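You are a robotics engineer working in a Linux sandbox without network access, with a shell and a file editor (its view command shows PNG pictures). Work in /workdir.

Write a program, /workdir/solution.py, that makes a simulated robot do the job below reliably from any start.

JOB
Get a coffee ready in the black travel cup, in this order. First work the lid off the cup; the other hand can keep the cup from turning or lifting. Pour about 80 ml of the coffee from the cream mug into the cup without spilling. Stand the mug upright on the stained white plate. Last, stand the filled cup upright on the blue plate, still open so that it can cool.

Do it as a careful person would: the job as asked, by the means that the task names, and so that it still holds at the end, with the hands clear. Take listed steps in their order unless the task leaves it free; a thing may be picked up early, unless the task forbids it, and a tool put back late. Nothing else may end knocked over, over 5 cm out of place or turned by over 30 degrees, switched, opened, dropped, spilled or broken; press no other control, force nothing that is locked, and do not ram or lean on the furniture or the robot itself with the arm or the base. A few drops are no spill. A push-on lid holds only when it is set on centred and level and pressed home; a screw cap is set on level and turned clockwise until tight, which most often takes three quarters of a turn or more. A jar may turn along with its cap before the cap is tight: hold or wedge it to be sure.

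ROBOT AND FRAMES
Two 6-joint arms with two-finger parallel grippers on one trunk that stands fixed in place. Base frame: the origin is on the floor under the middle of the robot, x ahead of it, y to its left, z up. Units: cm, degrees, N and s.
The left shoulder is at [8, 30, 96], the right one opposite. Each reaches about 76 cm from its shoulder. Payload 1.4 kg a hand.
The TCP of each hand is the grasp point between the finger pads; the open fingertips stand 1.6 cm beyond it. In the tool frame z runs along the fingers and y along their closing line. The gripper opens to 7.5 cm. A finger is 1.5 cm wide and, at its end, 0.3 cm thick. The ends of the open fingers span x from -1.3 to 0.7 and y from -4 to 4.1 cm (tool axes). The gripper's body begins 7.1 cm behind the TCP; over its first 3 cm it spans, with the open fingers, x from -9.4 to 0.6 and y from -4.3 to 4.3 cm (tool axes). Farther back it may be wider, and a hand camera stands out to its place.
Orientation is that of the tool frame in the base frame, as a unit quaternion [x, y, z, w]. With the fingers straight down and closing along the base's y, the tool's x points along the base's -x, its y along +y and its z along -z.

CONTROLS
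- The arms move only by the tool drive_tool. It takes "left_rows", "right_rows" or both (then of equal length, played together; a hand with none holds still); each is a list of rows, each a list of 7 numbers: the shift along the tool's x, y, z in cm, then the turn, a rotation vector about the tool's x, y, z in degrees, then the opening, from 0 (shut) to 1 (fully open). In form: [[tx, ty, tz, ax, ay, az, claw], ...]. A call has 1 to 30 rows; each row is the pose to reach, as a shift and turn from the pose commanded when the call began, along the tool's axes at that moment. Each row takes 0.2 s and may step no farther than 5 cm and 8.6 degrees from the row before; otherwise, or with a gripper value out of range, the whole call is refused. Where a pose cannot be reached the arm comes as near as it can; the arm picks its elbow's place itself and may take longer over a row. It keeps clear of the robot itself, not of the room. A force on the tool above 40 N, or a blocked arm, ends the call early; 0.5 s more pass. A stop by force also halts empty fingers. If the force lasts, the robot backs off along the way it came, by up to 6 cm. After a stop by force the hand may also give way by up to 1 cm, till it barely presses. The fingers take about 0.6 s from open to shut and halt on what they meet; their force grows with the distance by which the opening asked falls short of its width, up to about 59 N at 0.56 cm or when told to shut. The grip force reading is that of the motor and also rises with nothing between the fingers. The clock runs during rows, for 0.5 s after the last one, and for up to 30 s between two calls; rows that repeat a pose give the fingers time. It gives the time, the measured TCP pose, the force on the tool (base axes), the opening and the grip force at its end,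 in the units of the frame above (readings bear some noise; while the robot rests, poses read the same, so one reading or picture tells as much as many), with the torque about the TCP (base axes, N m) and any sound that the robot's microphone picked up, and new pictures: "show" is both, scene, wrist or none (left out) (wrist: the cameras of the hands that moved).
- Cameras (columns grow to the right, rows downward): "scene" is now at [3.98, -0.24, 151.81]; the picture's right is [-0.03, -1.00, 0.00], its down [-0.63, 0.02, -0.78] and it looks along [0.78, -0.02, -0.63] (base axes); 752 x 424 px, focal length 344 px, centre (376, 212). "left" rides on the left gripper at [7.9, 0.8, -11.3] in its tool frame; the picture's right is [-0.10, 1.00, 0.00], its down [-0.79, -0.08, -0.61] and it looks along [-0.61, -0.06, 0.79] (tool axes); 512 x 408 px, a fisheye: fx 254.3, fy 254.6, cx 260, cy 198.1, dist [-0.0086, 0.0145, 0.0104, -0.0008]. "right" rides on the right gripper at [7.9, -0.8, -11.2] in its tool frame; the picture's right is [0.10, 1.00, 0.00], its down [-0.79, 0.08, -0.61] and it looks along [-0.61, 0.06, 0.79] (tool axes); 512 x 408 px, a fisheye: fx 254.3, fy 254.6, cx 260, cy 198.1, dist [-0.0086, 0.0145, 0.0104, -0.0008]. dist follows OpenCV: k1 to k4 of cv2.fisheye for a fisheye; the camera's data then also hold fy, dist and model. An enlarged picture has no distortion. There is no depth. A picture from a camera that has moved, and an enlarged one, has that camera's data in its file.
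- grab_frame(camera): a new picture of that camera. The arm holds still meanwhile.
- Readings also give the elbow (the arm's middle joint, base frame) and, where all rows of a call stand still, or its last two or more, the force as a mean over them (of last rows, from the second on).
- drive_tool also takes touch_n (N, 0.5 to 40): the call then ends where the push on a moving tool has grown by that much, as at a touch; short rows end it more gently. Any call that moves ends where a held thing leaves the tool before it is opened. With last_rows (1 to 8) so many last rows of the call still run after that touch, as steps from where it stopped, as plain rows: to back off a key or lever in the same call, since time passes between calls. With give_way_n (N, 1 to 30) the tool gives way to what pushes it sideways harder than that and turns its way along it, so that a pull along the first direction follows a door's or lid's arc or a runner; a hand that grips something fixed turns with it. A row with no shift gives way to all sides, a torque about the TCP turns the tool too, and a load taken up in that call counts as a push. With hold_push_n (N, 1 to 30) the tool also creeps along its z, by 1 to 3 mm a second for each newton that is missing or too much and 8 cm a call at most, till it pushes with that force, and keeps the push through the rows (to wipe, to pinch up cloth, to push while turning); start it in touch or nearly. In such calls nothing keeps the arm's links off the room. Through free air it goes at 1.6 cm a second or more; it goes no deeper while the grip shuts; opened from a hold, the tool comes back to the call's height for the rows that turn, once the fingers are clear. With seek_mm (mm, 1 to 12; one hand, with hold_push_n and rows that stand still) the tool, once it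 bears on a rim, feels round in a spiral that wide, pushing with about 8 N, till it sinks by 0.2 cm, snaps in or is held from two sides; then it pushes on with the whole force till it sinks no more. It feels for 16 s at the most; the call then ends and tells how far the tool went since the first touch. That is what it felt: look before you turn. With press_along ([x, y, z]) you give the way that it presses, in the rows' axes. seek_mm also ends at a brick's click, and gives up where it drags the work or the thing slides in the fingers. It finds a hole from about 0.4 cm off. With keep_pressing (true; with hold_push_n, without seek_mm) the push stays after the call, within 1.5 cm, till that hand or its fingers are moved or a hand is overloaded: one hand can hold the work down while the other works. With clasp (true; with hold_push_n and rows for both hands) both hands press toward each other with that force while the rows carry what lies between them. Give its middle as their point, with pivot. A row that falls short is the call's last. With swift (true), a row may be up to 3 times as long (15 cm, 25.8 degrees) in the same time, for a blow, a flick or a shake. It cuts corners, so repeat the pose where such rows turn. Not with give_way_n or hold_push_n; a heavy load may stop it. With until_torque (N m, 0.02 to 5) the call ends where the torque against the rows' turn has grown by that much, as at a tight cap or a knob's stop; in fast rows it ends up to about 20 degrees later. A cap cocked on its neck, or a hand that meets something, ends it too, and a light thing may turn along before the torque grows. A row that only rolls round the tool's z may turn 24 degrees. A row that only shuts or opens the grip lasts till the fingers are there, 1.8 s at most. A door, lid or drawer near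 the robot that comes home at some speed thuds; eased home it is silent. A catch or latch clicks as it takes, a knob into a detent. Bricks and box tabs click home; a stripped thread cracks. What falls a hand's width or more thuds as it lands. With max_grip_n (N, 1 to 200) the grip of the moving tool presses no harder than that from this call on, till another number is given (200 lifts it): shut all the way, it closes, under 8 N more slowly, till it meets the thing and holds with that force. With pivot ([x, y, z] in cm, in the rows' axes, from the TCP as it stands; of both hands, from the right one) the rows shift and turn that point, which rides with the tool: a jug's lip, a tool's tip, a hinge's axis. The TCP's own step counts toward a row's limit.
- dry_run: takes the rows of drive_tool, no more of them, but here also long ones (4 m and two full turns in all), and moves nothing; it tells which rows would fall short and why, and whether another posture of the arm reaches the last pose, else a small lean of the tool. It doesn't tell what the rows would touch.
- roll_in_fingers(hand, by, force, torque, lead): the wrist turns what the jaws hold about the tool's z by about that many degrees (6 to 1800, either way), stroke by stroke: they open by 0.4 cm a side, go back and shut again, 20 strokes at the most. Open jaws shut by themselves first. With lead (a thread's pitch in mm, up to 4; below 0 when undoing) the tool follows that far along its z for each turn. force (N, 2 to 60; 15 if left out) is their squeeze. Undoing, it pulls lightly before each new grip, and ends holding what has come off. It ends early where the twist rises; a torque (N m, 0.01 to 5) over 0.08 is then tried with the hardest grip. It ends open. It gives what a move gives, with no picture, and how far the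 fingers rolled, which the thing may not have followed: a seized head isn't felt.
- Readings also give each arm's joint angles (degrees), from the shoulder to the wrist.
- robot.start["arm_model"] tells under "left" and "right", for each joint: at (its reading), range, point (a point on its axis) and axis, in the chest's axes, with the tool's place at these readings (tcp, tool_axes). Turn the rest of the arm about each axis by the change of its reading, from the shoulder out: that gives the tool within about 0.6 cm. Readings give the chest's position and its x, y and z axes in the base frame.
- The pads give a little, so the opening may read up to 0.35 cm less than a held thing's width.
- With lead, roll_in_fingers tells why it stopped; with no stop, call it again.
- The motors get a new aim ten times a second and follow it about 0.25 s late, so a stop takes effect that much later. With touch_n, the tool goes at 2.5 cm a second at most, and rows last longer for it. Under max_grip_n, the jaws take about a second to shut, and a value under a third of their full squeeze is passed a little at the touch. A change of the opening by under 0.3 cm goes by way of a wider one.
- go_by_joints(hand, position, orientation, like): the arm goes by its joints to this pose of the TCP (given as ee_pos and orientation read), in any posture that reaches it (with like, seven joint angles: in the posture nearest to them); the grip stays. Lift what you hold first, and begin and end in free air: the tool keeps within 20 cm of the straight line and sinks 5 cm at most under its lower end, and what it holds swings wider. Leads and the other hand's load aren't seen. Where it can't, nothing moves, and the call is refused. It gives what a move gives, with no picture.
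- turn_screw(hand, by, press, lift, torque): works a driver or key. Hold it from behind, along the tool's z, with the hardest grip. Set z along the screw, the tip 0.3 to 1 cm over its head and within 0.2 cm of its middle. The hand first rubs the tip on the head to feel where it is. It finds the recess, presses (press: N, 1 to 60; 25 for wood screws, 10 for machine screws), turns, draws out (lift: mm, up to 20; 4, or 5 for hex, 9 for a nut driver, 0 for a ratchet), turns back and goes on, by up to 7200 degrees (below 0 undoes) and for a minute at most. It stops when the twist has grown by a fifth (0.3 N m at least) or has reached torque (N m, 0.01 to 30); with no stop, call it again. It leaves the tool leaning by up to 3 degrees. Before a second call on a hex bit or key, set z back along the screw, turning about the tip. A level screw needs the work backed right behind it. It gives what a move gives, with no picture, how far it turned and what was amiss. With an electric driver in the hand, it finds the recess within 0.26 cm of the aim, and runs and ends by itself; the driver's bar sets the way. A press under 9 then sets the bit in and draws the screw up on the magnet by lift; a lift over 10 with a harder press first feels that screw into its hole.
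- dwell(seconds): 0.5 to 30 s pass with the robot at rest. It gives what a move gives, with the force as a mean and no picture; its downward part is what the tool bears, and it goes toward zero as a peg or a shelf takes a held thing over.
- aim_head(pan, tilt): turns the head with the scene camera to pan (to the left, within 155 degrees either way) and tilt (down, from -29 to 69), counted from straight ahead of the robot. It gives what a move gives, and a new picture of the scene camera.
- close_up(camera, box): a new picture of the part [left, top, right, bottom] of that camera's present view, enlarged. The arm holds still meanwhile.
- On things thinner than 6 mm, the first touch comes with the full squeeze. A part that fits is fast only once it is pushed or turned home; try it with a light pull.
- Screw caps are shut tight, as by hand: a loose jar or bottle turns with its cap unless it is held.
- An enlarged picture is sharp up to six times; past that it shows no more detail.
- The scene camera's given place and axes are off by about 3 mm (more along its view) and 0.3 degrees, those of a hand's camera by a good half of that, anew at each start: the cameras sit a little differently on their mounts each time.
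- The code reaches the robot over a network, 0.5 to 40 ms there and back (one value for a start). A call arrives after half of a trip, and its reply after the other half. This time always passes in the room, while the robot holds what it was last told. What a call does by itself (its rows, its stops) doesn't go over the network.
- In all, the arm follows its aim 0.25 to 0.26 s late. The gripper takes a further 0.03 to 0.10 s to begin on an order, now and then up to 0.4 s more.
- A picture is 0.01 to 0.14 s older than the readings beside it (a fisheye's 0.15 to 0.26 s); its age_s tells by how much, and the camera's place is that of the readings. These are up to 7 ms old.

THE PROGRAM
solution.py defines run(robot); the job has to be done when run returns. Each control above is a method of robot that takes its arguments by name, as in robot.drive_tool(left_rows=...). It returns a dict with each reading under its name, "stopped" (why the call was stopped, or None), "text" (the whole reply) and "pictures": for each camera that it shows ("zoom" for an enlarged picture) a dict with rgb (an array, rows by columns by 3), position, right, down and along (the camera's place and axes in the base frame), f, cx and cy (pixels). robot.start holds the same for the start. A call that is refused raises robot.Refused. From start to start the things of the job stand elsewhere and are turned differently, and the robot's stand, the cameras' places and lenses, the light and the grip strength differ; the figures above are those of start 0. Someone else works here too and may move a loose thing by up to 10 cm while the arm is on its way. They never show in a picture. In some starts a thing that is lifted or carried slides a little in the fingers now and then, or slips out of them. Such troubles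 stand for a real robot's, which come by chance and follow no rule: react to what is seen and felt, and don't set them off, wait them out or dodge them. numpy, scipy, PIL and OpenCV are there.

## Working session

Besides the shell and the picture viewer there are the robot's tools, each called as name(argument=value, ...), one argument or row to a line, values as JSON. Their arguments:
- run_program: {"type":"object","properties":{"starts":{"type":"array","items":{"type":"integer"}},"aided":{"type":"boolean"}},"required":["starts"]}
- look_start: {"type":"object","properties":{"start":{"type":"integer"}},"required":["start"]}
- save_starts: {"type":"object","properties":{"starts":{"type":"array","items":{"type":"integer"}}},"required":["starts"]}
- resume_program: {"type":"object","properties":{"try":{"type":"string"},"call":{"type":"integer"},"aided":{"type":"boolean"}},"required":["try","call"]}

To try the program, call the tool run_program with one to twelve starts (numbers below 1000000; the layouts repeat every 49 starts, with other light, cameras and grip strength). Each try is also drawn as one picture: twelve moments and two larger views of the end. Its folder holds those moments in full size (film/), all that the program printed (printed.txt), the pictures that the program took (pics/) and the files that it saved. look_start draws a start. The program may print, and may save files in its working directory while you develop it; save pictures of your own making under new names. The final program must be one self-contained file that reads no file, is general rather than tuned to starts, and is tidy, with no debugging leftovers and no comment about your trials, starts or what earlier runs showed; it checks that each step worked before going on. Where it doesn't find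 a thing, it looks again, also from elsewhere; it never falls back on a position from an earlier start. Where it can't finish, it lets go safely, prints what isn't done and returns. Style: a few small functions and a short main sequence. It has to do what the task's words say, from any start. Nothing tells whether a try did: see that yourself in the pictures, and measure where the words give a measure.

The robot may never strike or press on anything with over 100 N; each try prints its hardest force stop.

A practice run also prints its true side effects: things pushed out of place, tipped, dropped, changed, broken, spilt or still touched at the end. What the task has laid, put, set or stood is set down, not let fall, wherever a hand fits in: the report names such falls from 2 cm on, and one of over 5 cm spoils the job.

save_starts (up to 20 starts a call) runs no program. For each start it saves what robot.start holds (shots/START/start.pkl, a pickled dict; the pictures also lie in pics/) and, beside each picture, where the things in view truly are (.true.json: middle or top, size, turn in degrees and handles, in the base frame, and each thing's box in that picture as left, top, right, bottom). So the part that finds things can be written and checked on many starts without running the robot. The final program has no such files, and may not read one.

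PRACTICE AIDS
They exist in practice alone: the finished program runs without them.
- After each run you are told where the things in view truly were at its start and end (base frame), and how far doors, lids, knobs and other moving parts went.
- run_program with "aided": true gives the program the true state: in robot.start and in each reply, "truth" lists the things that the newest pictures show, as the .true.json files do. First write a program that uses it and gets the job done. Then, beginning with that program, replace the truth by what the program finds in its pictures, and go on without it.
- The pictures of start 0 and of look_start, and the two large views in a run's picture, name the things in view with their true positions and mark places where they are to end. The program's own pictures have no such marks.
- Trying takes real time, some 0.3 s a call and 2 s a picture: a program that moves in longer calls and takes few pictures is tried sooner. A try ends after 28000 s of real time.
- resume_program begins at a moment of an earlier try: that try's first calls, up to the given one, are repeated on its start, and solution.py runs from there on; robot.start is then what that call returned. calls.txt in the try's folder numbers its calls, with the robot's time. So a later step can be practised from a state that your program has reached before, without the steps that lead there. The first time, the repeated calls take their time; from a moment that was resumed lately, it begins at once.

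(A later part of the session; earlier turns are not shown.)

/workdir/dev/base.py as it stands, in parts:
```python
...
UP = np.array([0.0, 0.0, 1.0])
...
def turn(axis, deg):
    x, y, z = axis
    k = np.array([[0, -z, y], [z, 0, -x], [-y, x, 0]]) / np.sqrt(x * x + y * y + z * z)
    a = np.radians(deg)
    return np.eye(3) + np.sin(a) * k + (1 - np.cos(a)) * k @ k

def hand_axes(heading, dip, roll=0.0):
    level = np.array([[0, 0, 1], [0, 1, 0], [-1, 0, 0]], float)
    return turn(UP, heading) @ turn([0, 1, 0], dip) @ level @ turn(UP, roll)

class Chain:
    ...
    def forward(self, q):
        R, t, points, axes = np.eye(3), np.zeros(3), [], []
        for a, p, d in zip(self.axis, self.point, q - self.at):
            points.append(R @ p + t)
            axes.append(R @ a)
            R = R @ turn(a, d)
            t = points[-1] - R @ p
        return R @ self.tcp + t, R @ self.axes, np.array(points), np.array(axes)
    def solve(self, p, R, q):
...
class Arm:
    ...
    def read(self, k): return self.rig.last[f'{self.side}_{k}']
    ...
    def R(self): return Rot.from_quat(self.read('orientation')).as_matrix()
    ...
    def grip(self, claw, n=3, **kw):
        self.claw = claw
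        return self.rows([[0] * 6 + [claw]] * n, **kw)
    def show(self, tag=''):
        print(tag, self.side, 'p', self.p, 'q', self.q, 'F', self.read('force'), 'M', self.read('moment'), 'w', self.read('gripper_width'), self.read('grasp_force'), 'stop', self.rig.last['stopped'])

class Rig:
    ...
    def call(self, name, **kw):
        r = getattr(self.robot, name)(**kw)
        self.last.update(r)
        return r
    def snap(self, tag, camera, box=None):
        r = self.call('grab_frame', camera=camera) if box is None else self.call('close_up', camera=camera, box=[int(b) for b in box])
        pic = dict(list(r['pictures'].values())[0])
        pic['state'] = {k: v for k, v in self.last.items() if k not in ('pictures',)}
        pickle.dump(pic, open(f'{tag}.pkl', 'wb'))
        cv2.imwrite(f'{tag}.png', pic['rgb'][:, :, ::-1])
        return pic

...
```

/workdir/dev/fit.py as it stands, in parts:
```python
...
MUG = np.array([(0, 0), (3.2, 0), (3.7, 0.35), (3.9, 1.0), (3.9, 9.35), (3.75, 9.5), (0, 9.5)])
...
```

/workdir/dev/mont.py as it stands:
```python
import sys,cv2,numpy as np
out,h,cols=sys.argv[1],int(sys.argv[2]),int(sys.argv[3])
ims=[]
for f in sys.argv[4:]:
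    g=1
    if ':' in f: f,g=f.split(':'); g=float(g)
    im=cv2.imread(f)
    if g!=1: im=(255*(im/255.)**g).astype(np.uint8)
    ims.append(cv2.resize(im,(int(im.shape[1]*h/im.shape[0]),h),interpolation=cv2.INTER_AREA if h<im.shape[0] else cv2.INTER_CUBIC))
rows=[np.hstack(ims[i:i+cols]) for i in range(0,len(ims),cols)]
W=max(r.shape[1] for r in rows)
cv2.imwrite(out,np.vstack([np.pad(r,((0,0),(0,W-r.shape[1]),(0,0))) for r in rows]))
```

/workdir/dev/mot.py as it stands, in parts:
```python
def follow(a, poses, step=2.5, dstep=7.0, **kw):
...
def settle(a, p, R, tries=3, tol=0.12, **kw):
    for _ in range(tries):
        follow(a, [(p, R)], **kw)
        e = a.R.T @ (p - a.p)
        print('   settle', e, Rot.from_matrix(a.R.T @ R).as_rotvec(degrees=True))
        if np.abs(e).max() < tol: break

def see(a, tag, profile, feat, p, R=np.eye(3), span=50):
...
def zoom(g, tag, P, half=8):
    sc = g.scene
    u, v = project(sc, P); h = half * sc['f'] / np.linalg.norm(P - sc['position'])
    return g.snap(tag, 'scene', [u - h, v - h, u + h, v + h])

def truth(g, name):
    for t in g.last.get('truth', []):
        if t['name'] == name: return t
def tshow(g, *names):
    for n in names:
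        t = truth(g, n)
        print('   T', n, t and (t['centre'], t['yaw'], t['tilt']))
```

resume_program(
  try="004_start5",
  call=24,
  aided=true,
)

```text
start 5: the program ran to its end; ended at 38 s after 24 calls; force stops 0; side effects: travel cup is still touched; travel cup/cap is still touched; picture: runs/005_start5/film.png
truly, at the start (base frame, cm): travel cup middle [45.2, -1.3, 96.4], turned -41.0 degrees; mug middle [55.9, 12.0, 96.1], turned -148.0 degrees; side plate middle [49.2, 30.7, 92.4], turned -83.0 degrees; side plate middle [47.0, -39.5, 92.4], turned 126.0 degrees; utensil drawer middle [57.6, 26.5, 75.9], slid to 0.0 (shut 0.0, open 38.0); travel cup lid middle [45.2, -1.3, 101.0], turned -41.0 degrees; coffee drawer middle [57.6, -38.5, 75.9], slid to 0.0 (shut 0.0, open 38.0); coffee pod middle [66.5, 35.5, 93.6], turned -90.0 degrees; coffee pod middle [74.0, 35.5, 93.6], turned -50.0 degrees
truly, at the end (base frame, cm): travel cup middle [44.5, -0.8, 97.2], turned -40.0 degrees; mug middle [55.9, 12.0, 96.1], turned -148.0 degrees; side plate middle [49.2, 30.7, 92.4], turned -83.0 degrees; side plate middle [47.0, -39.5, 92.4], turned 126.0 degrees; travel cup lid middle [44.6, -1.0, 101.8], turned -40.0 degrees; utensil drawer middle [57.6, 26.5, 75.9], slid to 0.0 (shut 0.0, open 38.0); coffee pod middle [66.5, 35.5, 93.6], turned -90.0 degrees; cereal bowl middle [79.0, 24.0, 94.8], turned -90.0 degrees
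truly, parts that move: utensil drawer slides from 0 (shut) to 380 (open) mm: 0 at the start, 0 to 0 on the way, 0 at the end; coffee drawer slides from 0 (shut) to 380 (open) mm: 0 at the start, 0 to 0 on the way, 0 at the end
w 7.03 42.6 stop None
     right p [44.69 -0.95 97.41] q [ 18.9  30.4  89.   42.5  43.2 110.8] F [-0.7, 0.3, 0.5] M [-0.01, 0.01, 0.0] w 5.8 43.3 stop None
   T travel cup ([44.9, -1.3, 96.5], -40.0, 0)
   T travel cup lid ([44.9, -1.3, 101.1], -40.0, 0)
pull left p [ 44.78  -1.61 102.62] q [ 31.   11.5 102.2   6.1  60.3 -17.5] F [-4.1, 2.1, -4.4] M [-0.14, -0.21, 0.0] w 7.03 42.2 stop None
     right p [44.6  -0.87 97.53] q [ 19.   30.4  89.   42.6  42.8 111. ] F [0.3, 0.5, 0.3] M [0.08, 0.05, -0.01] w 5.8 42.7 stop None
   T travel cup ([44.8, -1.2, 96.6], -40.0, 1)
   T travel cup lid ([44.9, -1.2, 101.2], -40.0, 1)
pull left p [ 44.74  -1.62 102.68] q [ 31.1  11.5 101.9   6.7  60.4 -17.5] F [-2.0, 2.6, -3.5] M [-0.17, -0.2, -0.02] w 7.03 42.8 stop None
     right p [44.58 -0.84 97.59] q [ 19.   30.4  89.   42.7  42.6 111.1] F [-0.2, 0.5, -0.4] M [0.14, 0.08, 0.04] w 5.8 42.8 stop None
   T travel cup ([44.8, -1.1, 96.6], -40.0, 1)
   T travel cup lid ([44.8, -1.2, 101.3], -40.0, 1)
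pull left p [ 44.74  -1.5  102.8 ] q [ 31.   11.6 101.1   8.1  60.5 -17.7] F [-4.0, 2.6, -4.8] M [-0.15, -0.26, -0.01] w 7.03 42.7 stop None
     right p [44.51 -0.76 97.7 ] q [ 19.   30.4  89.   42.7  42.1 111.3] F [-0.1, -0.4, 0.1] M [0.12, 0.1, 0.02] w 5.8 42.6 stop None
   T travel cup ([44.7, -1.0, 96.8], -40.0, 2)
   T travel cup lid ([44.8, -1.1, 101.4], -40.0, 2)
pull left p [ 44.7   -1.45 102.97] q [ 31.1  11.6 100.5   9.2  60.6 -17.8] F [-6.3, 4.0, -6.0] M [-0.24, -0.33, 0.02] w 7.03 42.1 stop None
     right p [44.43 -0.65 97.85] q [ 19.1  30.3  89.   42.7  41.8 111.5] F [-1.8, -0.5, 1.1] M [-0.07, 0.16, -0.01] w 5.8 43.3 stop None
   T travel cup ([44.6, -0.9, 96.9], -40.0, 2)
   T travel cup lid ([44.7, -1.0, 101.5], -40.0, 2)
pull left p [ 44.65  -1.4  103.09] q [ 31.1  11.6  99.8  10.3  60.9 -17.9] F [-4.0, 1.8, -5.2] M [-0.13, -0.37, -0.02] w 7.03 43.4 stop None
     right p [44.42 -0.67 97.99] q [ 19.1  30.3  89.   42.7  41.4 111.6] F [1.9, 0.0, 0.4] M [0.01, 0.22, -0.02] w 5.8 42.6 stop None
   T travel cup ([44.5, -0.8, 97.0], -40.0, 3)
   T travel cup lid ([44.7, -1.0, 101.6], -40.0, 3)
pull left p [ 44.65  -1.3  103.22] q [ 31.2  11.7  98.9  11.7  61.3 -18.1] F [-7.1, 4.6, -6.8] M [-0.15, -0.36, -0.01] w 7.03 42.6 stop None
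     right p [44.36 -0.6  98.11] q [ 19.1  30.3  89.   42.7  40.8 111.7] F [2.5, -0.2, -0.3] M [0.11, 0.23, 0.02] w 5.8 42.8 stop None
   T travel cup ([44.5, -0.8, 97.2], -40.0, 3)
   T travel cup lid ([44.6, -1.0, 101.8], -40.0, 3)
```

```bash
cd /workdir && head -12 runs/005_start5/printed.txt; sed -n '22,36p' runs/005_start5/calls.txt; cat > dev/e4.py <<'EOF'
def run(robot):
    np.set_printoptions(precision=2, suppress=True)
    g = Rig(robot); L, Rt = g.left, g.right
    g.scene = g.snap('s', 'scene'); Rt.claw = 0; L.claw = 0
    cup = np.array([44.9, -1.3, 91.4])
    for k in range(8):
        follow(L, [(L.p + [0, 0, 0.2], turn(UP, 8) @ L.R)], dstep=4); L.show('twist'); Rt.show('    ')
        zoom(g, f'p{k}', cup + [0, 0, 8], 10); tshow(g, 'travel cup', 'travel cup lid')
EOF
cat dev/base.py dev/fit.py dev/mot.py dev/e4.py > solution.py
```

```text
l2 seen [45.4  -1.82 92.52] [-2.31 -0.55] 0.68
   settle [0.04 0.01 0.03] [ 0.21  0.4  -0.6 ]
   settle [ 0.13 -0.07  0.09] [ 0.13  0.43 -0.25]
   settle [ 0.12 -0.07  0.02] [-0.22 -0.19  0.07]
at left p [ 44.96  -1.65 102.43] q [ 31.   11.5 103.5   3.8  60.2 -17.7] F [-4.5, 3.8, -0.6] M [-0.02, 0.01, -0.08] w 7.49 0.0 stop None
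   T travel cup ([44.9, -1.3, 96.4], -40.0, 0)
   T travel cup lid ([44.9, -1.3, 101.0], -40.0, 0)
grip right p [44.73 -0.98 97.37] q [ 18.9  30.4  89.   42.4  43.5 110.6] F [0.1, -0.6, -0.4] M [0.15, -0.04, 0.08] w 5.8 43.1 stop None
grip left p [ 44.9   -1.68 102.42] q [ 31.   11.5 103.5   3.9  60.2 -17.4] F [-2.0, 1.0, -0.4] M [-0.02, 0.0, 0.02] w 7.03 43.0 stop None
pull left p [ 44.85  -1.71 102.45] q [ 31.1  11.5 103.4   4.   60.2 -17.4] F [0.0, 1.2, -1.2] M [-0.14, -0.18, -0.08] w 7.03 42.8 stop None
     right p [44.77 -0.98 97.37] q [ 18.9  30.4  89.   42.4  43.5 110.7] F [0.2, 1.4, -0.6] M [0.16, 0.0, 0.02] w 5.8 43.0 stop None
   T travel cup ([45.0, -1.3, 96.4], -40.0, 0)
22 25.8 s drive_tool
23 25.8 s grab_frame
24 26.0 s grab_frame
25 26.0 s grab_frame
26 26.9 s drive_tool
27 28.6 s drive_tool
28 29.3 s drive_tool
29 29.3 s grab_frame
30 29.4 s close_up
31 30.5 s drive_tool
32 32.0 s drive_tool
33 32.7 s drive_tool
34 32.7 s close_up
35 33.5 s drive_tool
36 33.5 s close_up
```

resume_program(
  try="005_start5",
  call=32,
  aided=true,
)

```text
start 5: the program ran to its end; ended at 40 s after 17 calls; force stops 0; side effects: travel cup is still touched; travel cup/cap is still touched; picture: runs/006_start5/film.png
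truly, at the start (base frame, cm): travel cup middle [45.2, -1.3, 96.4], turned -41.0 degrees; mug middle [55.9, 12.0, 96.1], turned -148.0 degrees; side plate middle [49.2, 30.7, 92.4], turned -83.0 degrees; side plate middle [47.0, -39.5, 92.4], turned 126.0 degrees; utensil drawer middle [57.6, 26.5, 75.9], slid to 0.0 (shut 0.0, open 38.0); travel cup lid middle [45.2, -1.3, 101.0], turned -41.0 degrees; coffee drawer middle [57.6, -38.5, 75.9], slid to 0.0 (shut 0.0, open 38.0); coffee pod middle [66.5, 35.5, 93.6], turned -90.0 degrees; coffee pod middle [74.0, 35.5, 93.6], turned -50.0 degrees
truly, at the end (base frame, cm): travel cup middle [44.4, -1.3, 97.4], turned -24.0 degrees; mug middle [55.9, 12.0, 96.1], turned -148.0 degrees; side plate middle [49.2, 30.7, 92.4], turned -83.0 degrees; side plate middle [47.0, -39.5, 92.4], turned 126.0 degrees; travel cup lid middle [44.0, -1.7, 102.0], turned 16.0 degrees; utensil drawer middle [57.6, 26.5, 75.9], slid to 0.0 (shut 0.0, open 38.0); cereal bowl middle [79.0, 24.0, 94.8], turned -90.0 degrees; coffee pod middle [66.5, 35.5, 93.6], turned -90.0 degrees; coffee drawer middle [57.6, -38.5, 75.9], slid to 0.0 (shut 0.0, open 38.0)
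truly, parts that move: utensil drawer slides from 0 (shut) to 380 (open) mm: 0 at the start, 0 to 0 on the way, 0 at the end; coffee drawer slides from 0 (shut) to 380 (open) mm: 0 at the start, 0 to 0 on the way, 0 at the end
2.3 stop None
     right p [44.72 -1.12 97.42] q [ 18.7  30.4  89.   42.5  43.3 109.4] F [0.7, -1.6, 0.5] M [-0.24, -0.02, 0.39] w 5.76 42.1 stop None
   T travel cup ([44.9, -1.4, 96.5], -38.0, 2)
   T travel cup lid ([44.9, -1.6, 101.1], -26.0, 2)
twist left p [ 44.71  -2.04 102.72] q [ 39.1   8.3 106.9   0.6  87.3  -4.5] F [2.5, -2.0, 0.8] M [0.31, 0.15, -0.36] w 7.03 42.3 stop None
     right p [44.71 -1.15 97.46] q [ 18.6  30.4  89.   42.5  43.2 108.9] F [2.2, -1.1, 0.8] M [-0.27, -0.06, 0.32] w 5.76 42.4 stop None
   T travel cup ([44.9, -1.5, 96.5], -37.0, 3)
   T travel cup lid ([44.9, -1.7, 101.1], -19.0, 3)
twist left p [ 44.48  -2.24 102.75] q [ 41.5   8.3 106.7   0.9  94.3  -1.8] F [-1.1, 5.1, -1.7] M [-0.08, -0.22, -1.38] w 7.03 42.7 stop None
     right p [44.68 -1.32 97.47] q [ 18.4  30.3  89.   42.5  43.2 107.1] F [2.9, -3.1, -0.6] M [0.1, 0.13, 1.16] w 5.75 40.5 stop None
   T travel cup ([44.9, -1.7, 96.6], -36.0, 3)
   T travel cup lid ([44.7, -1.9, 101.2], -14.0, 3)
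twist left p [ 44.17  -1.95 102.83] q [ 44.4   8.6 105.1   4.  104.2   3.1] F [-5.9, 7.8, -2.3] M [0.06, -0.03, -1.12] w 7.03 42.9 stop None
     right p [44.47 -1.27 97.49] q [ 18.5  30.3  89.   42.8  42.9 106.3] F [4.5, -3.3, 0.0] M [0.2, 0.04, 1.08] w 5.73 40.6 stop None
   T travel cup ([44.7, -1.4, 96.7], -32.0, 5)
   T travel cup lid ([44.4, -1.6, 101.3], -6.0, 5)
twist left p [ 43.78  -1.99 103.08] q [ 46.9  10.1 101.4   9.4 112.1   7.8] F [-4.9, 10.8, -2.2] M [-0.15, -0.17, -1.66] w 7.03 42.8 stop None
     right p [44.32 -1.26 97.72] q [ 18.4  30.3  89.   42.8  41.9 105. ] F [3.5, -4.4, -1.3] M [0.39, 0.09, 1.53] w 5.71 39.8 stop None
   T travel cup ([44.6, -1.4, 96.9], -30.0, 6)
   T travel cup lid ([44.1, -1.6, 101.5], 0.0, 6)
twist left p [ 43.73  -1.98 103.37] q [ 49.   12.5  96.8  14.7 120.2  13.1] F [-6.8, 13.2, -1.3] M [-0.38, -0.5, -2.06] w 7.03 42.5 stop None
     right p [44.19 -1.41 97.96] q [ 18.   30.4  89.1  43.5  40.7 105.5] F [4.7, -7.0, -0.7] M [0.84, 0.47, 2.01] w 5.81 43.8 stop None
   T travel cup ([44.4, -1.4, 97.3], -27.0, 7)
   T travel cup lid ([44.0, -1.8, 101.9], 7.0, 7)
twist left p [ 43.75  -1.94 103.5 ] q [ 50.9  16.4  89.8  23.2 129.1  22.7] F [-4.2, 9.1, -1.1] M [-0.59, -0.5, -1.73] w 7.03 43.1 stop None
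     right p [44.15 -1.4  98.01] q [ 18.   30.4  89.1  44.   40.3 107.3] F [4.2, -5.7, -1.1] M [0.88, 0.71, 1.73] w 5.87 47.5 stop None
   T travel cup ([44.4, -1.3, 97.4], -24.0, 6)
   T travel cup lid ([44.0, -1.7, 102.0], 16.0, 6)
```

```bash
cd /workdir && head -12 runs/006_start5/printed.txt
```

```text
twist left p [ 44.87  -1.87 102.53] q [ 33.4   9.9 105.5   1.7  68.4 -13. ] F [6.1, -1.8, 3.6] M [0.35, 0.22, -0.32] w 7.03 42.8 stop None
     right p [44.78 -1.1  97.37] q [ 18.7  30.4  89.   42.4  43.5 110.2] F [0.7, -0.9, 0.1] M [-0.18, -0.01, 0.26] w 5.77 42.7 stop None
   T travel cup ([45.0, -1.4, 96.4], -40.0, 1)
   T travel cup lid ([45.0, -1.5, 101.1], -34.0, 1)
twist left p [ 44.79  -1.92 102.63] q [ 36.1   8.7 106.7   0.7  77.6  -8.8] F [-1.7, 2.2, 0.1] M [0.34, 0.02, -0.36] w 7.03 42.3 stop None
     right p [44.72 -1.12 97.42] q [ 18.7  30.4  89.   42.5  43.3 109.4] F [0.7, -1.6, 0.5] M [-0.24, -0.02, 0.39] w 5.76 42.1 stop None
   T travel cup ([44.9, -1.4, 96.5], -38.0, 2)
   T travel cup lid ([44.9, -1.6, 101.1], -26.0, 2)
twist left p [ 44.71  -2.04 102.72] q [ 39.1   8.3 106.9   0.6  87.3  -4.5] F [2.5, -2.0, 0.8] M [0.31, 0.15, -0.36] w 7.03 42.3 stop None
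     right p [44.71 -1.15 97.46] q [ 18.6  30.4  89.   42.5  43.2 108.9] F [2.2, -1.1, 0.8] M [-0.27, -0.06, 0.32] w 5.76 42.4 stop None
   T travel cup ([44.9, -1.5, 96.5], -37.0, 3)
   T travel cup lid ([44.9, -1.7, 101.1], -19.0, 3)
```

```bash
cd /workdir && python3 dev/mont.py pics/m.png 330 3 runs/006_start5/p0.png:0.6 runs/006_start5/p3.png:0.6 runs/005_start5/l3.png:0.6; cat > dev/e4.py <<'EOF'
def run(robot):
    np.set_printoptions(precision=2, suppress=True)
    g = Rig(robot); L, Rt = g.left, g.right
    g.scene = g.snap('s', 'scene'); Rt.claw = 0; L.claw = 0
    cup = np.array([44.9, -1.3, 91.4])
    for k in range(9):
        rows = {}
        for a, s in ((L, 1), (Rt, -1)):
            rows[a.side + '_rows'] = [[*map(float, a.R.T @ UP * s * 0.25 * i), 0, 0, 0, 0] for i in range(1, 5)]
        r = g.call('drive_tool', **rows)
        print(k, L.p, L.read('force'), Rt.p, Rt.read('force'), r['stopped'], r.get('sound'), [l for l in r['text'].split('\n') if 'sound' in l or 'heard' in l])
        zoom(g, f'p{k}', cup + [0, 0, 8], 10); tshow(g, 'travel cup', 'travel cup lid')
        t, c = truth(g, 'travel cup lid'), truth(g, 'travel cup')
        if t and c and t['centre'][2] - c['centre'][2] > 6: break
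EOF
cat dev/base.py dev/fit.py dev/mot.py dev/e4.py > solution.py
```

```text
(no output)
```

View /workdir/pics/m.png

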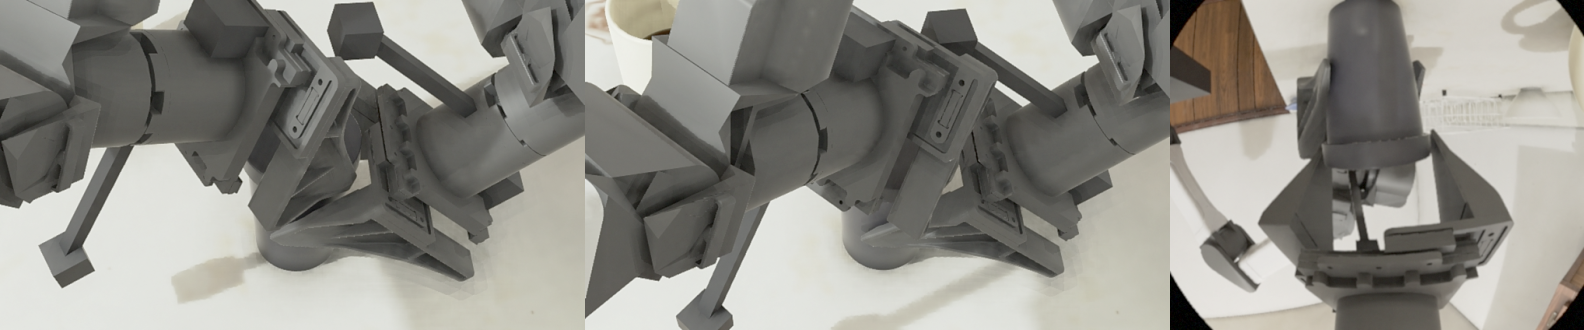

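resume_program(
  try="005_start5",
  call=32,
  aided=true,
)

```text
start 5: the program ran to its end; ended at 36 s after 7 calls; force stops 0; side effects: travel cup is still touched; travel cup/cap is still touched; picture: runs/007_start5/film.png
truly, at the start (base frame, cm): travel cup middle [45.2, -1.3, 96.4], turned -41.0 degrees; mug middle [55.9, 12.0, 96.1], turned -148.0 degrees; side plate middle [49.2, 30.7, 92.4], turned -83.0 degrees; side plate middle [47.0, -39.5, 92.4], turned 126.0 degrees; utensil drawer middle [57.6, 26.5, 75.9], slid to 0.0 (shut 0.0, open 38.0); travel cup lid middle [45.2, -1.3, 101.0], turned -41.0 degrees; coffee drawer middle [57.6, -38.5, 75.9], slid to 0.0 (shut 0.0, open 38.0); coffee pod middle [66.5, 35.5, 93.6], turned -90.0 degrees; coffee pod middle [74.0, 35.5, 93.6], turned -50.0 degrees
truly, at the end (base frame, cm): travel cup middle [45.2, -0.8, 96.6], turned -39.0 degrees; mug middle [55.9, 12.0, 96.1], turned -148.0 degrees; side plate middle [49.2, 30.7, 92.4], turned -83.0 degrees; side plate middle [47.0, -39.5, 92.4], turned 126.0 degrees; travel cup lid middle [45.1, -1.3, 102.7], turned -40.0 degrees; utensil drawer middle [57.6, 26.5, 75.9], slid to 0.0 (shut 0.0, open 38.0); cereal bowl middle [79.0, 24.0, 94.8], turned -90.0 degrees; coffee pod middle [66.5, 35.5, 93.6], turned -90.0 degrees; sponge middle [88.0, 11.0, 93.0]
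truly, parts that move: utensil drawer slides from 0 (shut) to 380 (open) mm: 0 at the start, 0 to 0 on the way, 0 at the end; coffee drawer slides from 0 (shut) to 380 (open) mm: 0 at the start, 0 to 0 on the way, 0 at the end
0 [ 44.84  -1.59 102.53] [-1.0, 0.6, -3.2] [44.68 -0.93 97.38] [2.4, -0.4, 2.2] None None []
   T travel cup ([44.9, -1.2, 96.5], -40.0, 1)
   T travel cup lid ([44.9, -1.2, 101.1], -40.0, 1)
1 [ 45.    -1.68 103.46] [-2.1, 1.2, -2.7] [44.89 -0.72 97.34] [3.3, -0.4, 3.2] None None ['heard: pop']
   T travel cup ([45.1, -1.0, 96.5], -40.0, 2)
   T travel cup lid ([45.0, -1.3, 102.0], -40.0, 1)
2 [ 45.01  -1.69 104.17] [-0.2, 0.5, -2.2] [44.95 -0.6  97.36] [1.7, 0.1, 6.3] None None []
   T travel cup ([45.2, -0.8, 96.6], -39.0, 4)
   T travel cup lid ([45.1, -1.3, 102.7], -40.0, 1)
```

```bash
cd /workdir && tail -2 runs/007_start5/calls.txt; cat > dev/e5.py <<'EOF'
def mug_truth(g):
    t = truth(g, 'mug'); d = turn(UP, t['yaw'])[:, 0]
    return np.array(t['centre']) - 1.9 * d - [0, 0, 4.7], t['yaw']
def run(robot):
    np.set_printoptions(precision=2, suppress=True)
    g = Rig(robot); L, Rt = g.left, g.right
    g.scene = g.snap('s', 'scene'); Rt.claw = 0; L.claw = 0
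    cup = np.array([45.1, -1.0, 91.4])
    follow(Rt, [(Rt.p + [0, 0, 2.5], Rt.R)])
    follow(L, [(L.p + [0, 1, 2], L.R), (L.p + [-2, 10, 4], L.R), ([43, 13, 103], hand_axes(-40, 42))])
    follow(L, [([43, 13, 92], hand_axes(-40, 42))], step=0.5, touch_n=3); L.show('down')
    g.snap('s1', 'scene'); tshow(g, 'travel cup', 'travel cup lid')
    L.grip(1); g.snap('l1', 'left'); tshow(g, 'travel cup', 'travel cup lid')
    follow(L, [(L.p + [-2, 2, 3], L.R), (L.p + [-2, 2, 16], L.R)])
    Rt.grip(1); g.snap('r1', 'right')
    follow(Rt, [(Rt.p + [0.5, -7, 0.5], Rt.R), (Rt.p + [0.5, -18, 6], Rt.R)])
    g.snap('s2', 'scene'); tshow(g, 'travel cup', 'travel cup lid')
    mug, yaw = mug_truth(g)
    A = hand_axes(0, 50)
    follow(L, [(mug + [-8, 3.7, 14], A)])
    p, Q = see(L, 'l2', MUG, creaminess, mug)
    L.claw = 0.45
    settle(L, p + Q @ [-0.4, 3.6, 12.5], Q @ A)
    settle(L, p + Q @ [-0.4, 3.6, 8.4], Q @ A, step=1)
    g.snap('l3', 'left')
    L.grip(0, max_grip_n=40); L.show('pinch'); g.snap('r2', 'right'); tshow(g, 'mug')
    follow(L, [(L.p + [0, 0, 5], L.R)], step=1); L.show('lift'); g.snap('r3', 'right'); tshow(g, 'mug'); print(truth(g, 'mug'))
    c = p * [1, 1, 0]
    follow(L, [(c + turn(UP, -k) @ (L.p - c), turn(UP, -k) @ L.R) for k in range(10, 71, 10)]); L.show('turned'); g.snap('r4', 'right'); tshow(g, 'mug')
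    follow(L, [(L.p - [0, 0, 5], L.R)], step=0.6); L.show('down'); g.snap('r5', 'right'); tshow(g, 'mug')
    L.grip(0.45)
    follow(L, [(L.p + [0, 0, 6], L.R), (L.p + [-12, 10, 8], hand_axes(-38, 35))], step=1.5)
    g.snap('s3', 'scene'); tshow(g, 'mug')
    mug, yaw = mug_truth(g)
    A = hand_axes(yaw + 180, 35); d = turn(UP, yaw)[:, 0]; L.claw = 0.6
    follow(L, [(mug + 13 * d + [0, 0, 8], A)])
    p, Q = see(L, 'l4', MUG, creaminess, mug)
    settle(L, p + Q @ (10.5 * d + [0, 0, 5.5]), Q @ A)
    settle(L, p + Q @ (6.9 * d + [0, 0, 5.2]), Q @ A, step=1)
    L.grip(0, max_grip_n=200); L.show('handle'); g.snap('r6', 'right'); tshow(g, 'mug')
    follow(L, [(L.p + [0, 0, 6], L.R)], step=1); L.show('lift'); g.snap('r7', 'right'); tshow(g, 'mug'); print(truth(g, 'mug'))
    g.snap('l5', 'left'); g.snap('s4', 'scene')
EOF
sed -i "s/^        print('   settle'/        if 0: print('   settle'/" dev/mot.py
cat dev/base.py dev/fit.py dev/mot.py dev/e5.py > solution.py
```

```text
38 36.1 s drive_tool
39 36.1 s close_up
```

resume_program(
  try="007_start5",
  call=39,
  aided=true,
)

```text
start 5: the program ran to its end; ended at 76 s after 44 calls; force stops 0; side effects: used mug is still touched; picture: runs/008_start5/film.png
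truly, at the start (base frame, cm): travel cup middle [45.2, -1.3, 96.4], turned -41.0 degrees; mug middle [55.9, 12.0, 96.1], turned -148.0 degrees; side plate middle [49.2, 30.7, 92.4], turned -83.0 degrees; side plate middle [47.0, -39.5, 92.4], turned 126.0 degrees; utensil drawer middle [57.6, 26.5, 75.9], slid to 0.0 (shut 0.0, open 38.0); travel cup lid middle [45.2, -1.3, 101.0], turned -41.0 degrees; coffee drawer middle [57.6, -38.5, 75.9], slid to 0.0 (shut 0.0, open 38.0); coffee pod middle [66.5, 35.5, 93.6], turned -90.0 degrees; coffee pod middle [74.0, 35.5, 93.6], turned -50.0 degrees
truly, at the end (base frame, cm): travel cup middle [44.9, -1.0, 96.4], turned -40.0 degrees; mug middle [53.1, 16.3, 96.9], turned 160.0 degrees; side plate middle [49.2, 30.7, 92.4], turned -83.0 degrees; side plate middle [47.0, -39.5, 92.4], turned 126.0 degrees; travel cup lid middle [46.6, 11.0, 92.1], turned -14.0 degrees; utensil drawer middle [57.6, 26.5, 75.9], slid to 0.0 (shut 0.0, open 38.0); coffee pod middle [66.5, 35.5, 93.6], turned -90.0 degrees; coffee pod middle [74.0, 35.5, 93.6], turned -50.0 degrees; cereal bowl middle [79.0, 24.0, 94.8], turned -90.0 degrees; coffee drawer middle [57.6, -38.5, 75.9], slid to 0.0 (shut 0.0, open 38.0); food can middle [73.0, 44.0, 96.8], turned -90.0 degrees; can lid middle [73.0, 44.0, 102.4], turned -90.0 degrees; sponge middle [88.0, 11.0, 93.0]; pod jar middle [69.0, 54.0, 97.5], turned -28.0 degrees; pod jar lid middle [69.0, 54.0, 102.8], turned -28.0 degrees
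truly, parts that move: utensil drawer slides from 0 (shut) to 380 (open) mm: 0 at the start, 0 to 0 on the way, 0 at the end; coffee drawer slides from 0 (shut) to 380 (open) mm: 0 at the start, 0 to 0 on the way, 0 at the end
 row's line, as far along as the tool got"]
down left p [ 42.97  12.8  103.67] q [ 20.4  -2.2 104.6  30.7  75.4 -13.4] F [-0.6, 0.9, -1.1] M [-0.03, -0.08, -0.02] w 7.02 42.3 stop stopped in row 2 (left hand): the force on the tool changed by as much as was asked; the commanded pose now lies on the row's line, as far along as the tool got
   T travel cup ([44.9, -1.1, 96.4], -40.0, 1)
   T travel cup lid ([42.8, 13.1, 102.6], -14.0, 16)
   T travel cup ([44.9, -1.1, 96.4], -40.0, 1)
   T travel cup lid ([46.6, 11.0, 92.1], -14.0, 0)
   T travel cup ([44.9, -1.0, 96.4], -40.0, 0)
   T travel cup lid ([46.6, 11.0, 92.1], -14.0, 0)
l2 seen [57.46 13.57 92.89] [-2.71 -2.55] 0.41
pinch left p [ 56.76  16.68 101.5 ] q [ 17.9  29.3  67.2  42.1 103.4  11.8] F [3.2, -1.7, 0.4] M [-0.01, 0.05, 0.05] w 0.55 32.5 stop None
   T mug ([55.4, 12.4, 96.2], -156.0, 0)
lift left p [ 55.65  17.09 104.85] q [ 17.9  32.6  52.5  57.2 103.4  11.5] F [-8.7, 3.0, -8.7] M [0.07, -0.13, 0.01] w 0.55 32.2 stop None
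   T mug ([53.9, 13.1, 99.4], -156.0, 5)
{'name': 'mug', 'centre': [53.9, 13.1, 99.4], 'size': [11.6, 7.8, 9.5], 'yaw': -156.0, 'tilt': 5, 'foot_top_z': [94.2, 104.5], 'handles': [[49.0, 10.9, 100.3]]}
   note: ["left hand out of reach, approached as far as the arm can: row 10 (row 10: the arm can't take that pose from this posture; short by 0.5 cm and 5.0 degrees)"]
turned left p [ 59.04  17.56 105.3 ] q [ 10.   49.7  21.1  72.9  71.8 -30.2] F [-7.3, 0.7, -7.0] M [0.07, -0.25, 0.08] w 0.55 32.6 stop None
   T mug ([54.3, 15.8, 99.2], 160.0, 4)
down left p [ 59.11  17.34 101.61] q [  9.9  38.6  51.1  52.6  71.  -30.1] F [8.3, -0.6, 4.1] M [0.02, 0.27, -0.06] w 0.55 33.2 stop None
   T mug ([55.0, 15.6, 96.2], 160.0, 2)
   note: ["left hand out of reach, approached as far as the arm can: row 4 (row 4: the arm can't take that pose from this posture; short by 1.1 cm and 0.0 degrees)"]
   T mug ([55.1, 15.7, 96.1], 160.0, 0)
l4 seen [56.48 15.28 91.8 ] [-1.44 -1.4 ] 0.77
handle left p [49.91 17.58 96.9 ] q [ 15.3   5.2 117.6   1.4  87.4  -4.1] F [-1.2, 0.2, -0.9] M [-0.09, -0.06, -0.02] w 1.39 55.2 stop None
   T mug ([55.1, 15.7, 96.2], 160.0, 0)
lift left p [48.15 18.12 98.52] q [ 15.2   4.8 108.8  19.   87.4  -4.1] F [-5.0, 1.2, -8.4] M [0.04, 0.11, -0.03] w 1.39 55.1 stop None
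   T mug ([53.1, 16.3, 96.9], 160.0, 9)
{'name': 'mug', 'centre': [53.1, 16.3, 96.9], 'size': [11.6, 7.8, 9.5], 'yaw': 160.0, 'tilt': 9, 'foot_top_z': [91.3, 102.5], 'handles': [[48.3, 18.1, 98.5]]}
```

```bash
cd /workdir/runs/008_start5 && python3 ../../dev/mont.py /workdir/pics/m.png 408 3 l2_fit.png l3.png l4_fit.png l5.png r3.png r7.png; tail -9 calls.txt
```

```text
75 71.4 s drive_tool
76 72.1 s drive_tool
77 72.8 s drive_tool
78 74.3 s drive_tool
79 74.3 s grab_frame
80 76.1 s drive_tool
81 76.1 s grab_frame
82 76.1 s grab_frame
83 76.1 s grab_frame
```

View /workdir/pics/m.png

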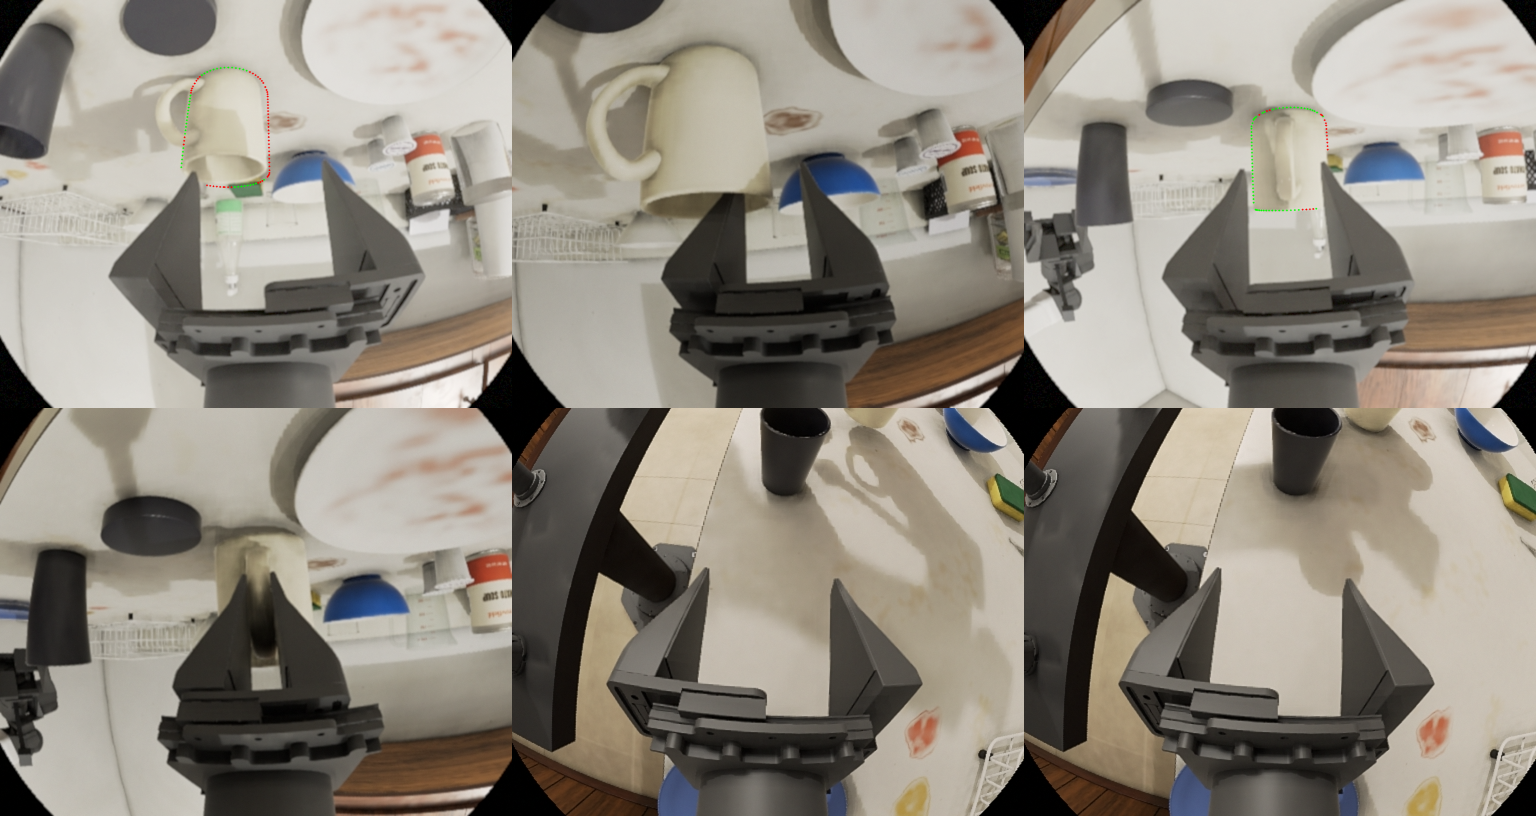

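```bash
cd /workdir && cat > dev/e6.py <<'EOF'
KP = np.array([80, 80, 80, 10, 10, 10.])
LOG = []
def sagged(a, p, R, w, com):
    q = a.chain.solve(p, R, a.seed)
    assert q is not None, (p, R)
    a.seed = q
    _, _, pts, ax = a.chain.forward(q)
    tau = np.cross(ax, p + R @ com - pts)[:, 2] * w / 100
    a.tau = tau
    a.qc = q + np.degrees(tau / KP)
    return a.chain.forward(a.qc)[:2]
def carry(a, poses, w, com, step=2, dstep=5, hold=0):
    dense = []; p1, R1 = a.goal
    for p, R in poses:
        rv = Rot.from_matrix(R1.T @ R).as_rotvec()
        n = int(max(1, np.ceil(max(np.linalg.norm(p - p1) / step, np.degrees(np.linalg.norm(rv)) / dstep))))
        dense += [(p1 + (p - p1) * k / n, R1 @ Rot.from_rotvec(rv * k / n).as_matrix()) for k in range(1, n + 1)]
        p1, R1 = p, R
    dense += dense[-1:] * hold
    aims = [sagged(a, p, R, a.w + (w - a.w) * min(1, (i + 1) / min(5, len(dense))), com) for i, (p, R) in enumerate(dense)]
    a.goal, a.w = dense[-1], w
    for i in range(0, len(aims), 30):
        p0, R0 = a.aim
        r = a.rows([[*(R0.T @ (p - p0)), *Rot.from_matrix(R0.T @ R).as_rotvec(degrees=True), a.claw] for p, R in aims[i:i + 30]])
        a.aim = aims[i:i + 30][-1]
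        note = [l for l in r['text'].split('\n') if not l.startswith(('t:', 'left_', 'right_', 'chest', 'head')) and 'joints allow' not in l]
        if note: print('   note:', note)
    LOG.append((a.qc, a.q, a.tau, a.seed))
def run(robot):
    np.set_printoptions(precision=2, suppress=True)
    g = Rig(robot); L, Rt = g.left, g.right
    g.scene = g.snap('s', 'scene'); L.claw = 0
    cup = np.array([44.9, -1.0, 91.4])
    L.goal = L.aim = (L.p, L.R); L.seed = L.q; L.w = 0
    Rm = Rot.from_rotvec(np.cross(UP, np.radians([-1.44, -1.4, 0]))).as_matrix() @ turn(UP, 160); pm = np.array([56.48, 15.28, 91.8])
    tp, tR = Rm.T @ (L.p - pm), Rm.T @ L.R
    com = tR.T @ ([0, 0, 4] - tp)
    fix = np.zeros(3)
    def pose(th, d, z, yaw=115):
        R = turn(UP, yaw) @ turn([1, 0, 0], -th)
        lip = cup + [0, 0, 10 + z + 0.5] + d * turn(UP, yaw)[:, 1] + fix
        return lip + R @ (tp - [0, 3.7, 9.5]), R @ tR
    def look(tag):
        zoom(g, tag, cup + [3, 1, 11], 8.5); t = truth(g, 'mug')
        print(tag, g.last['t'], t['centre'], t['tilt'], t['foot_top_z'], 'err', L.p - L.goal[0], L.q - L.seed)
    carry(L, [(L.p + [0, 0, 4.5], L.R)], 5, com, step=0.6); look('lift')
    carry(L, [pose(0, -10, 3.5), pose(15, -8, 3.5), pose(30, -6, 3.5)], 5, com, hold=3); look('t30')
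    carry(L, [pose(40, -4, 3.5)], 5, com, dstep=3, hold=3); look('t40')
    for th in (46, 50, 53, 56, 59, 62, 65, 68, 71):
        carry(L, [pose(th, np.interp(th, [45, 55, 68], [-1.8, -1.2, -1]), np.interp(th, [45, 55, 68], [3.3, 3, 2.5]))], 5, com, step=0.5, dstep=0.7); look(f't{th}a')
        g.call('dwell', seconds=3); look(f't{th}b')
    carry(L, [pose(55, -1.2, 3), pose(45, -2, 3.5), pose(30, -6, 3.5)], 5, com, dstep=2, hold=3); look('e30')
    carry(L, [pose(0, -10, 3.5)], 5, com, hold=3); look('e0')
    pickle.dump(LOG, open('log.pkl', 'wb'))
    follow(Rt, [(cup + [0.5, -5, 14], hand_axes(95, 35, 180))]); g.snap('in', 'right'); g.snap('inz', 'right', [160, 40, 360, 200])
EOF
cat dev/base.py dev/fit.py dev/mot.py dev/e6.py > solution.py
```

```text
(no output)
```

resume_program(
  try="008_start5",
  call=79,
  aided=true,
)

```text
start 5: the program ran to its end; ended at 140 s after 50 calls; force stops 0; side effects: spilled 20 ml or g; used mug is still touched; something was spilt; picture: runs/009_start5/film.png
truly, at the start (base frame, cm): travel cup middle [45.2, -1.3, 96.4], turned -41.0 degrees; mug middle [55.9, 12.0, 96.1], turned -148.0 degrees; side plate middle [49.2, 30.7, 92.4], turned -83.0 degrees; side plate middle [47.0, -39.5, 92.4], turned 126.0 degrees; utensil drawer middle [57.6, 26.5, 75.9], slid to 0.0 (shut 0.0, open 38.0); travel cup lid middle [45.2, -1.3, 101.0], turned -41.0 degrees; coffee drawer middle [57.6, -38.5, 75.9], slid to 0.0 (shut 0.0, open 38.0); coffee pod middle [66.5, 35.5, 93.6], turned -90.0 degrees; coffee pod middle [74.0, 35.5, 93.6], turned -50.0 degrees
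truly, at the end (base frame, cm): travel cup middle [44.9, -1.0, 96.4], turned -40.0 degrees; mug middle [57.3, 5.9, 101.8], turned 116.0 degrees; side plate middle [49.2, 30.7, 92.4], turned -83.0 degrees; side plate middle [47.0, -39.5, 92.4], turned 126.0 degrees; travel cup lid middle [46.6, 11.0, 92.1], turned -14.0 degrees; coffee pod middle [66.5, 35.5, 93.6], turned -90.0 degrees; cereal bowl middle [79.0, 24.0, 94.8], turned -90.0 degrees; utensil drawer middle [57.6, 26.5, 75.9], slid to 0.0 (shut 0.0, open 38.0); coffee pod middle [74.0, 35.5, 93.6], turned -50.0 degrees; sponge middle [88.0, 11.0, 93.0]; can lid middle [73.0, 44.0, 102.4], turned -90.0 degrees; food can middle [73.0, 44.0, 96.8], turned -90.0 degrees; teaspoon middle [93.0, 0.0, 92.1], turned -20.0 degrees; coffee drawer middle [57.6, -38.5, 75.9], slid to 0.0 (shut 0.0, open 38.0)
truly, parts that move: utensil drawer slides from 0 (shut) to 380 (open) mm: 0 at the start, 0 to 0 on the way, 0 at the end; coffee drawer slides from 0 (shut) to 380 (open) mm: 0 at the start, 0 to 0 on the way, 0 at the end
lift 76.4 [56.0, 15.7, 100.2] 0 [95.4, 105.0] err [ 0.61  0.04 -0.19] [-0.19  0.85  0.04 -1.77  0.19  0.15]
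t30 81.0 [55.6, 5.1, 102.8] 27 [96.7, 108.9] err [0.8  0.02 0.36] [-0.36  1.1  -1.24 -0.9  -0.06  0.59]
t40 83.0 [54.0, 4.2, 103.7] 37 [97.5, 109.9] err [ 0.77 -0.08  0.43] [-0.2   1.06 -1.29 -0.88  0.14  0.51]
t46a 85.3 [52.1, 3.2, 104.1] 43 [97.9, 110.3] err [ 0.85 -0.08  0.58] [-0.55  1.17 -1.4  -1.01 -0.2   0.51]
t46b 88.9 [52.1, 3.2, 104.1] 43 [97.9, 110.3] err [ 0.84 -0.08  0.56] [-0.55  1.17 -1.4  -1.01 -0.3   0.51]
t50a 90.7 [51.8, 3.1, 104.2] 48 [98.0, 110.4] err [ 0.73 -0.02  0.43] [-0.33  0.95 -0.88 -1.4   0.26  0.45]
t50b 94.2 [51.8, 3.1, 104.2] 48 [98.1, 110.4] err [ 0.72 -0.02  0.46] [-0.33  0.95 -0.88 -1.4   0.26  0.35]
t53a 95.8 [51.7, 3.0, 104.4] 51 [98.3, 110.5] err [ 0.76 -0.    0.48] [-0.31  0.99 -1.12 -1.17  0.46  0.32]
t53b 99.3 [51.7, 3.0, 104.4] 51 [98.3, 110.5] err [ 0.74 -0.    0.47] [-0.31  0.99 -1.02 -1.17  0.46  0.32]
t56a 100.9 [51.6, 2.9, 104.6] 53 [98.6, 110.6] err [ 0.77 -0.03  0.52] [-0.43  1.09 -1.2  -1.05  0.26  0.58]
t56b 104.4 [51.6, 2.9, 104.6] 53 [98.6, 110.6] err [ 0.76 -0.03  0.51] [-0.43  1.09 -1.2  -1.05  0.26  0.58]
t59a 106.0 [51.5, 2.8, 104.8] 57 [98.9, 110.7] err [0.73 0.02 0.55] [-0.51  0.99 -1.   -1.39  0.05  0.35]
t59b 109.6 [51.4, 2.8, 104.8] 57 [98.9, 110.7] err [0.7  0.   0.55] [-0.41  0.89 -0.9  -1.39  0.05  0.25]
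t62a 111.1 [51.5, 2.8, 105.1] 60 [99.3, 110.9] err [ 0.77 -0.    0.75] [-0.48  0.99 -1.37 -1.04 -0.    0.27]
t62b 114.7 [51.5, 2.8, 105.1] 60 [99.3, 110.9] err [ 0.76 -0.    0.73] [-0.48  0.99 -1.37 -1.04  0.1   0.17]
t65a 116.2 [51.3, 2.7, 105.3] 63 [99.6, 111.0] err [0.7  0.04 0.7 ] [-0.53  0.89 -1.12 -1.28 -0.18  0.35]
t65b 119.8 [51.3, 2.7, 105.3] 63 [99.6, 110.9] err [0.69 0.04 0.67] [-0.53  0.89 -1.02 -1.28 -0.18  0.35]
t68a 121.3 [51.2, 2.6, 105.8] 66 [100.2, 111.4] err [ 0.72 -0.02  1.06] [-0.46  0.68 -1.35 -1.23  0.13  0.18]
t68b 124.8 [51.2, 2.6, 105.8] 66 [100.2, 111.3] err [ 0.71 -0.03  1.03] [-0.46  0.68 -1.35 -1.33  0.13  0.18]
t71a 126.4 [51.2, 2.5, 106.4] 70 [101.0, 111.8] err [0.71 0.01 1.37] [-0.5   0.62 -1.32 -1.76 -0.12 -0.01]
t71b 129.9 [51.2, 2.5, 106.4] 70 [101.0, 111.8] err [0.69 0.01 1.35] [-0.5   0.62 -1.32 -1.76 -0.12 -0.01]
e30 135.5 [55.3, 4.8, 104.1] 30 [97.9, 110.4] err [ 0.6  -0.05  1.52] [ 0.04 -0.92  0.53 -3.33  0.64  0.12]
e0 137.9 [57.3, 5.8, 101.8] 2 [96.8, 106.8] err [ 0.52 -0.05  1.2 ] [-0.1  -1.13  0.46 -2.5  -0.12  0.15]
```

```bash
cd /workdir/runs/009_start5 && python3 - <<'EOF'
import cv2,numpy as np
n='t30 t40 t50b t56a t59a t62a t65a t68a t71b e30'.split()
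ims=[cv2.resize(cv2.imread(t+'.png')[:,150:574],(340,340),interpolation=cv2.INTER_AREA) for t in n]
cv2.imwrite('/workdir/pics/m.png',np.vstack([np.hstack(ims[:5]),np.hstack(ims[5:])]))
EOF
```

```text
(no output)
```

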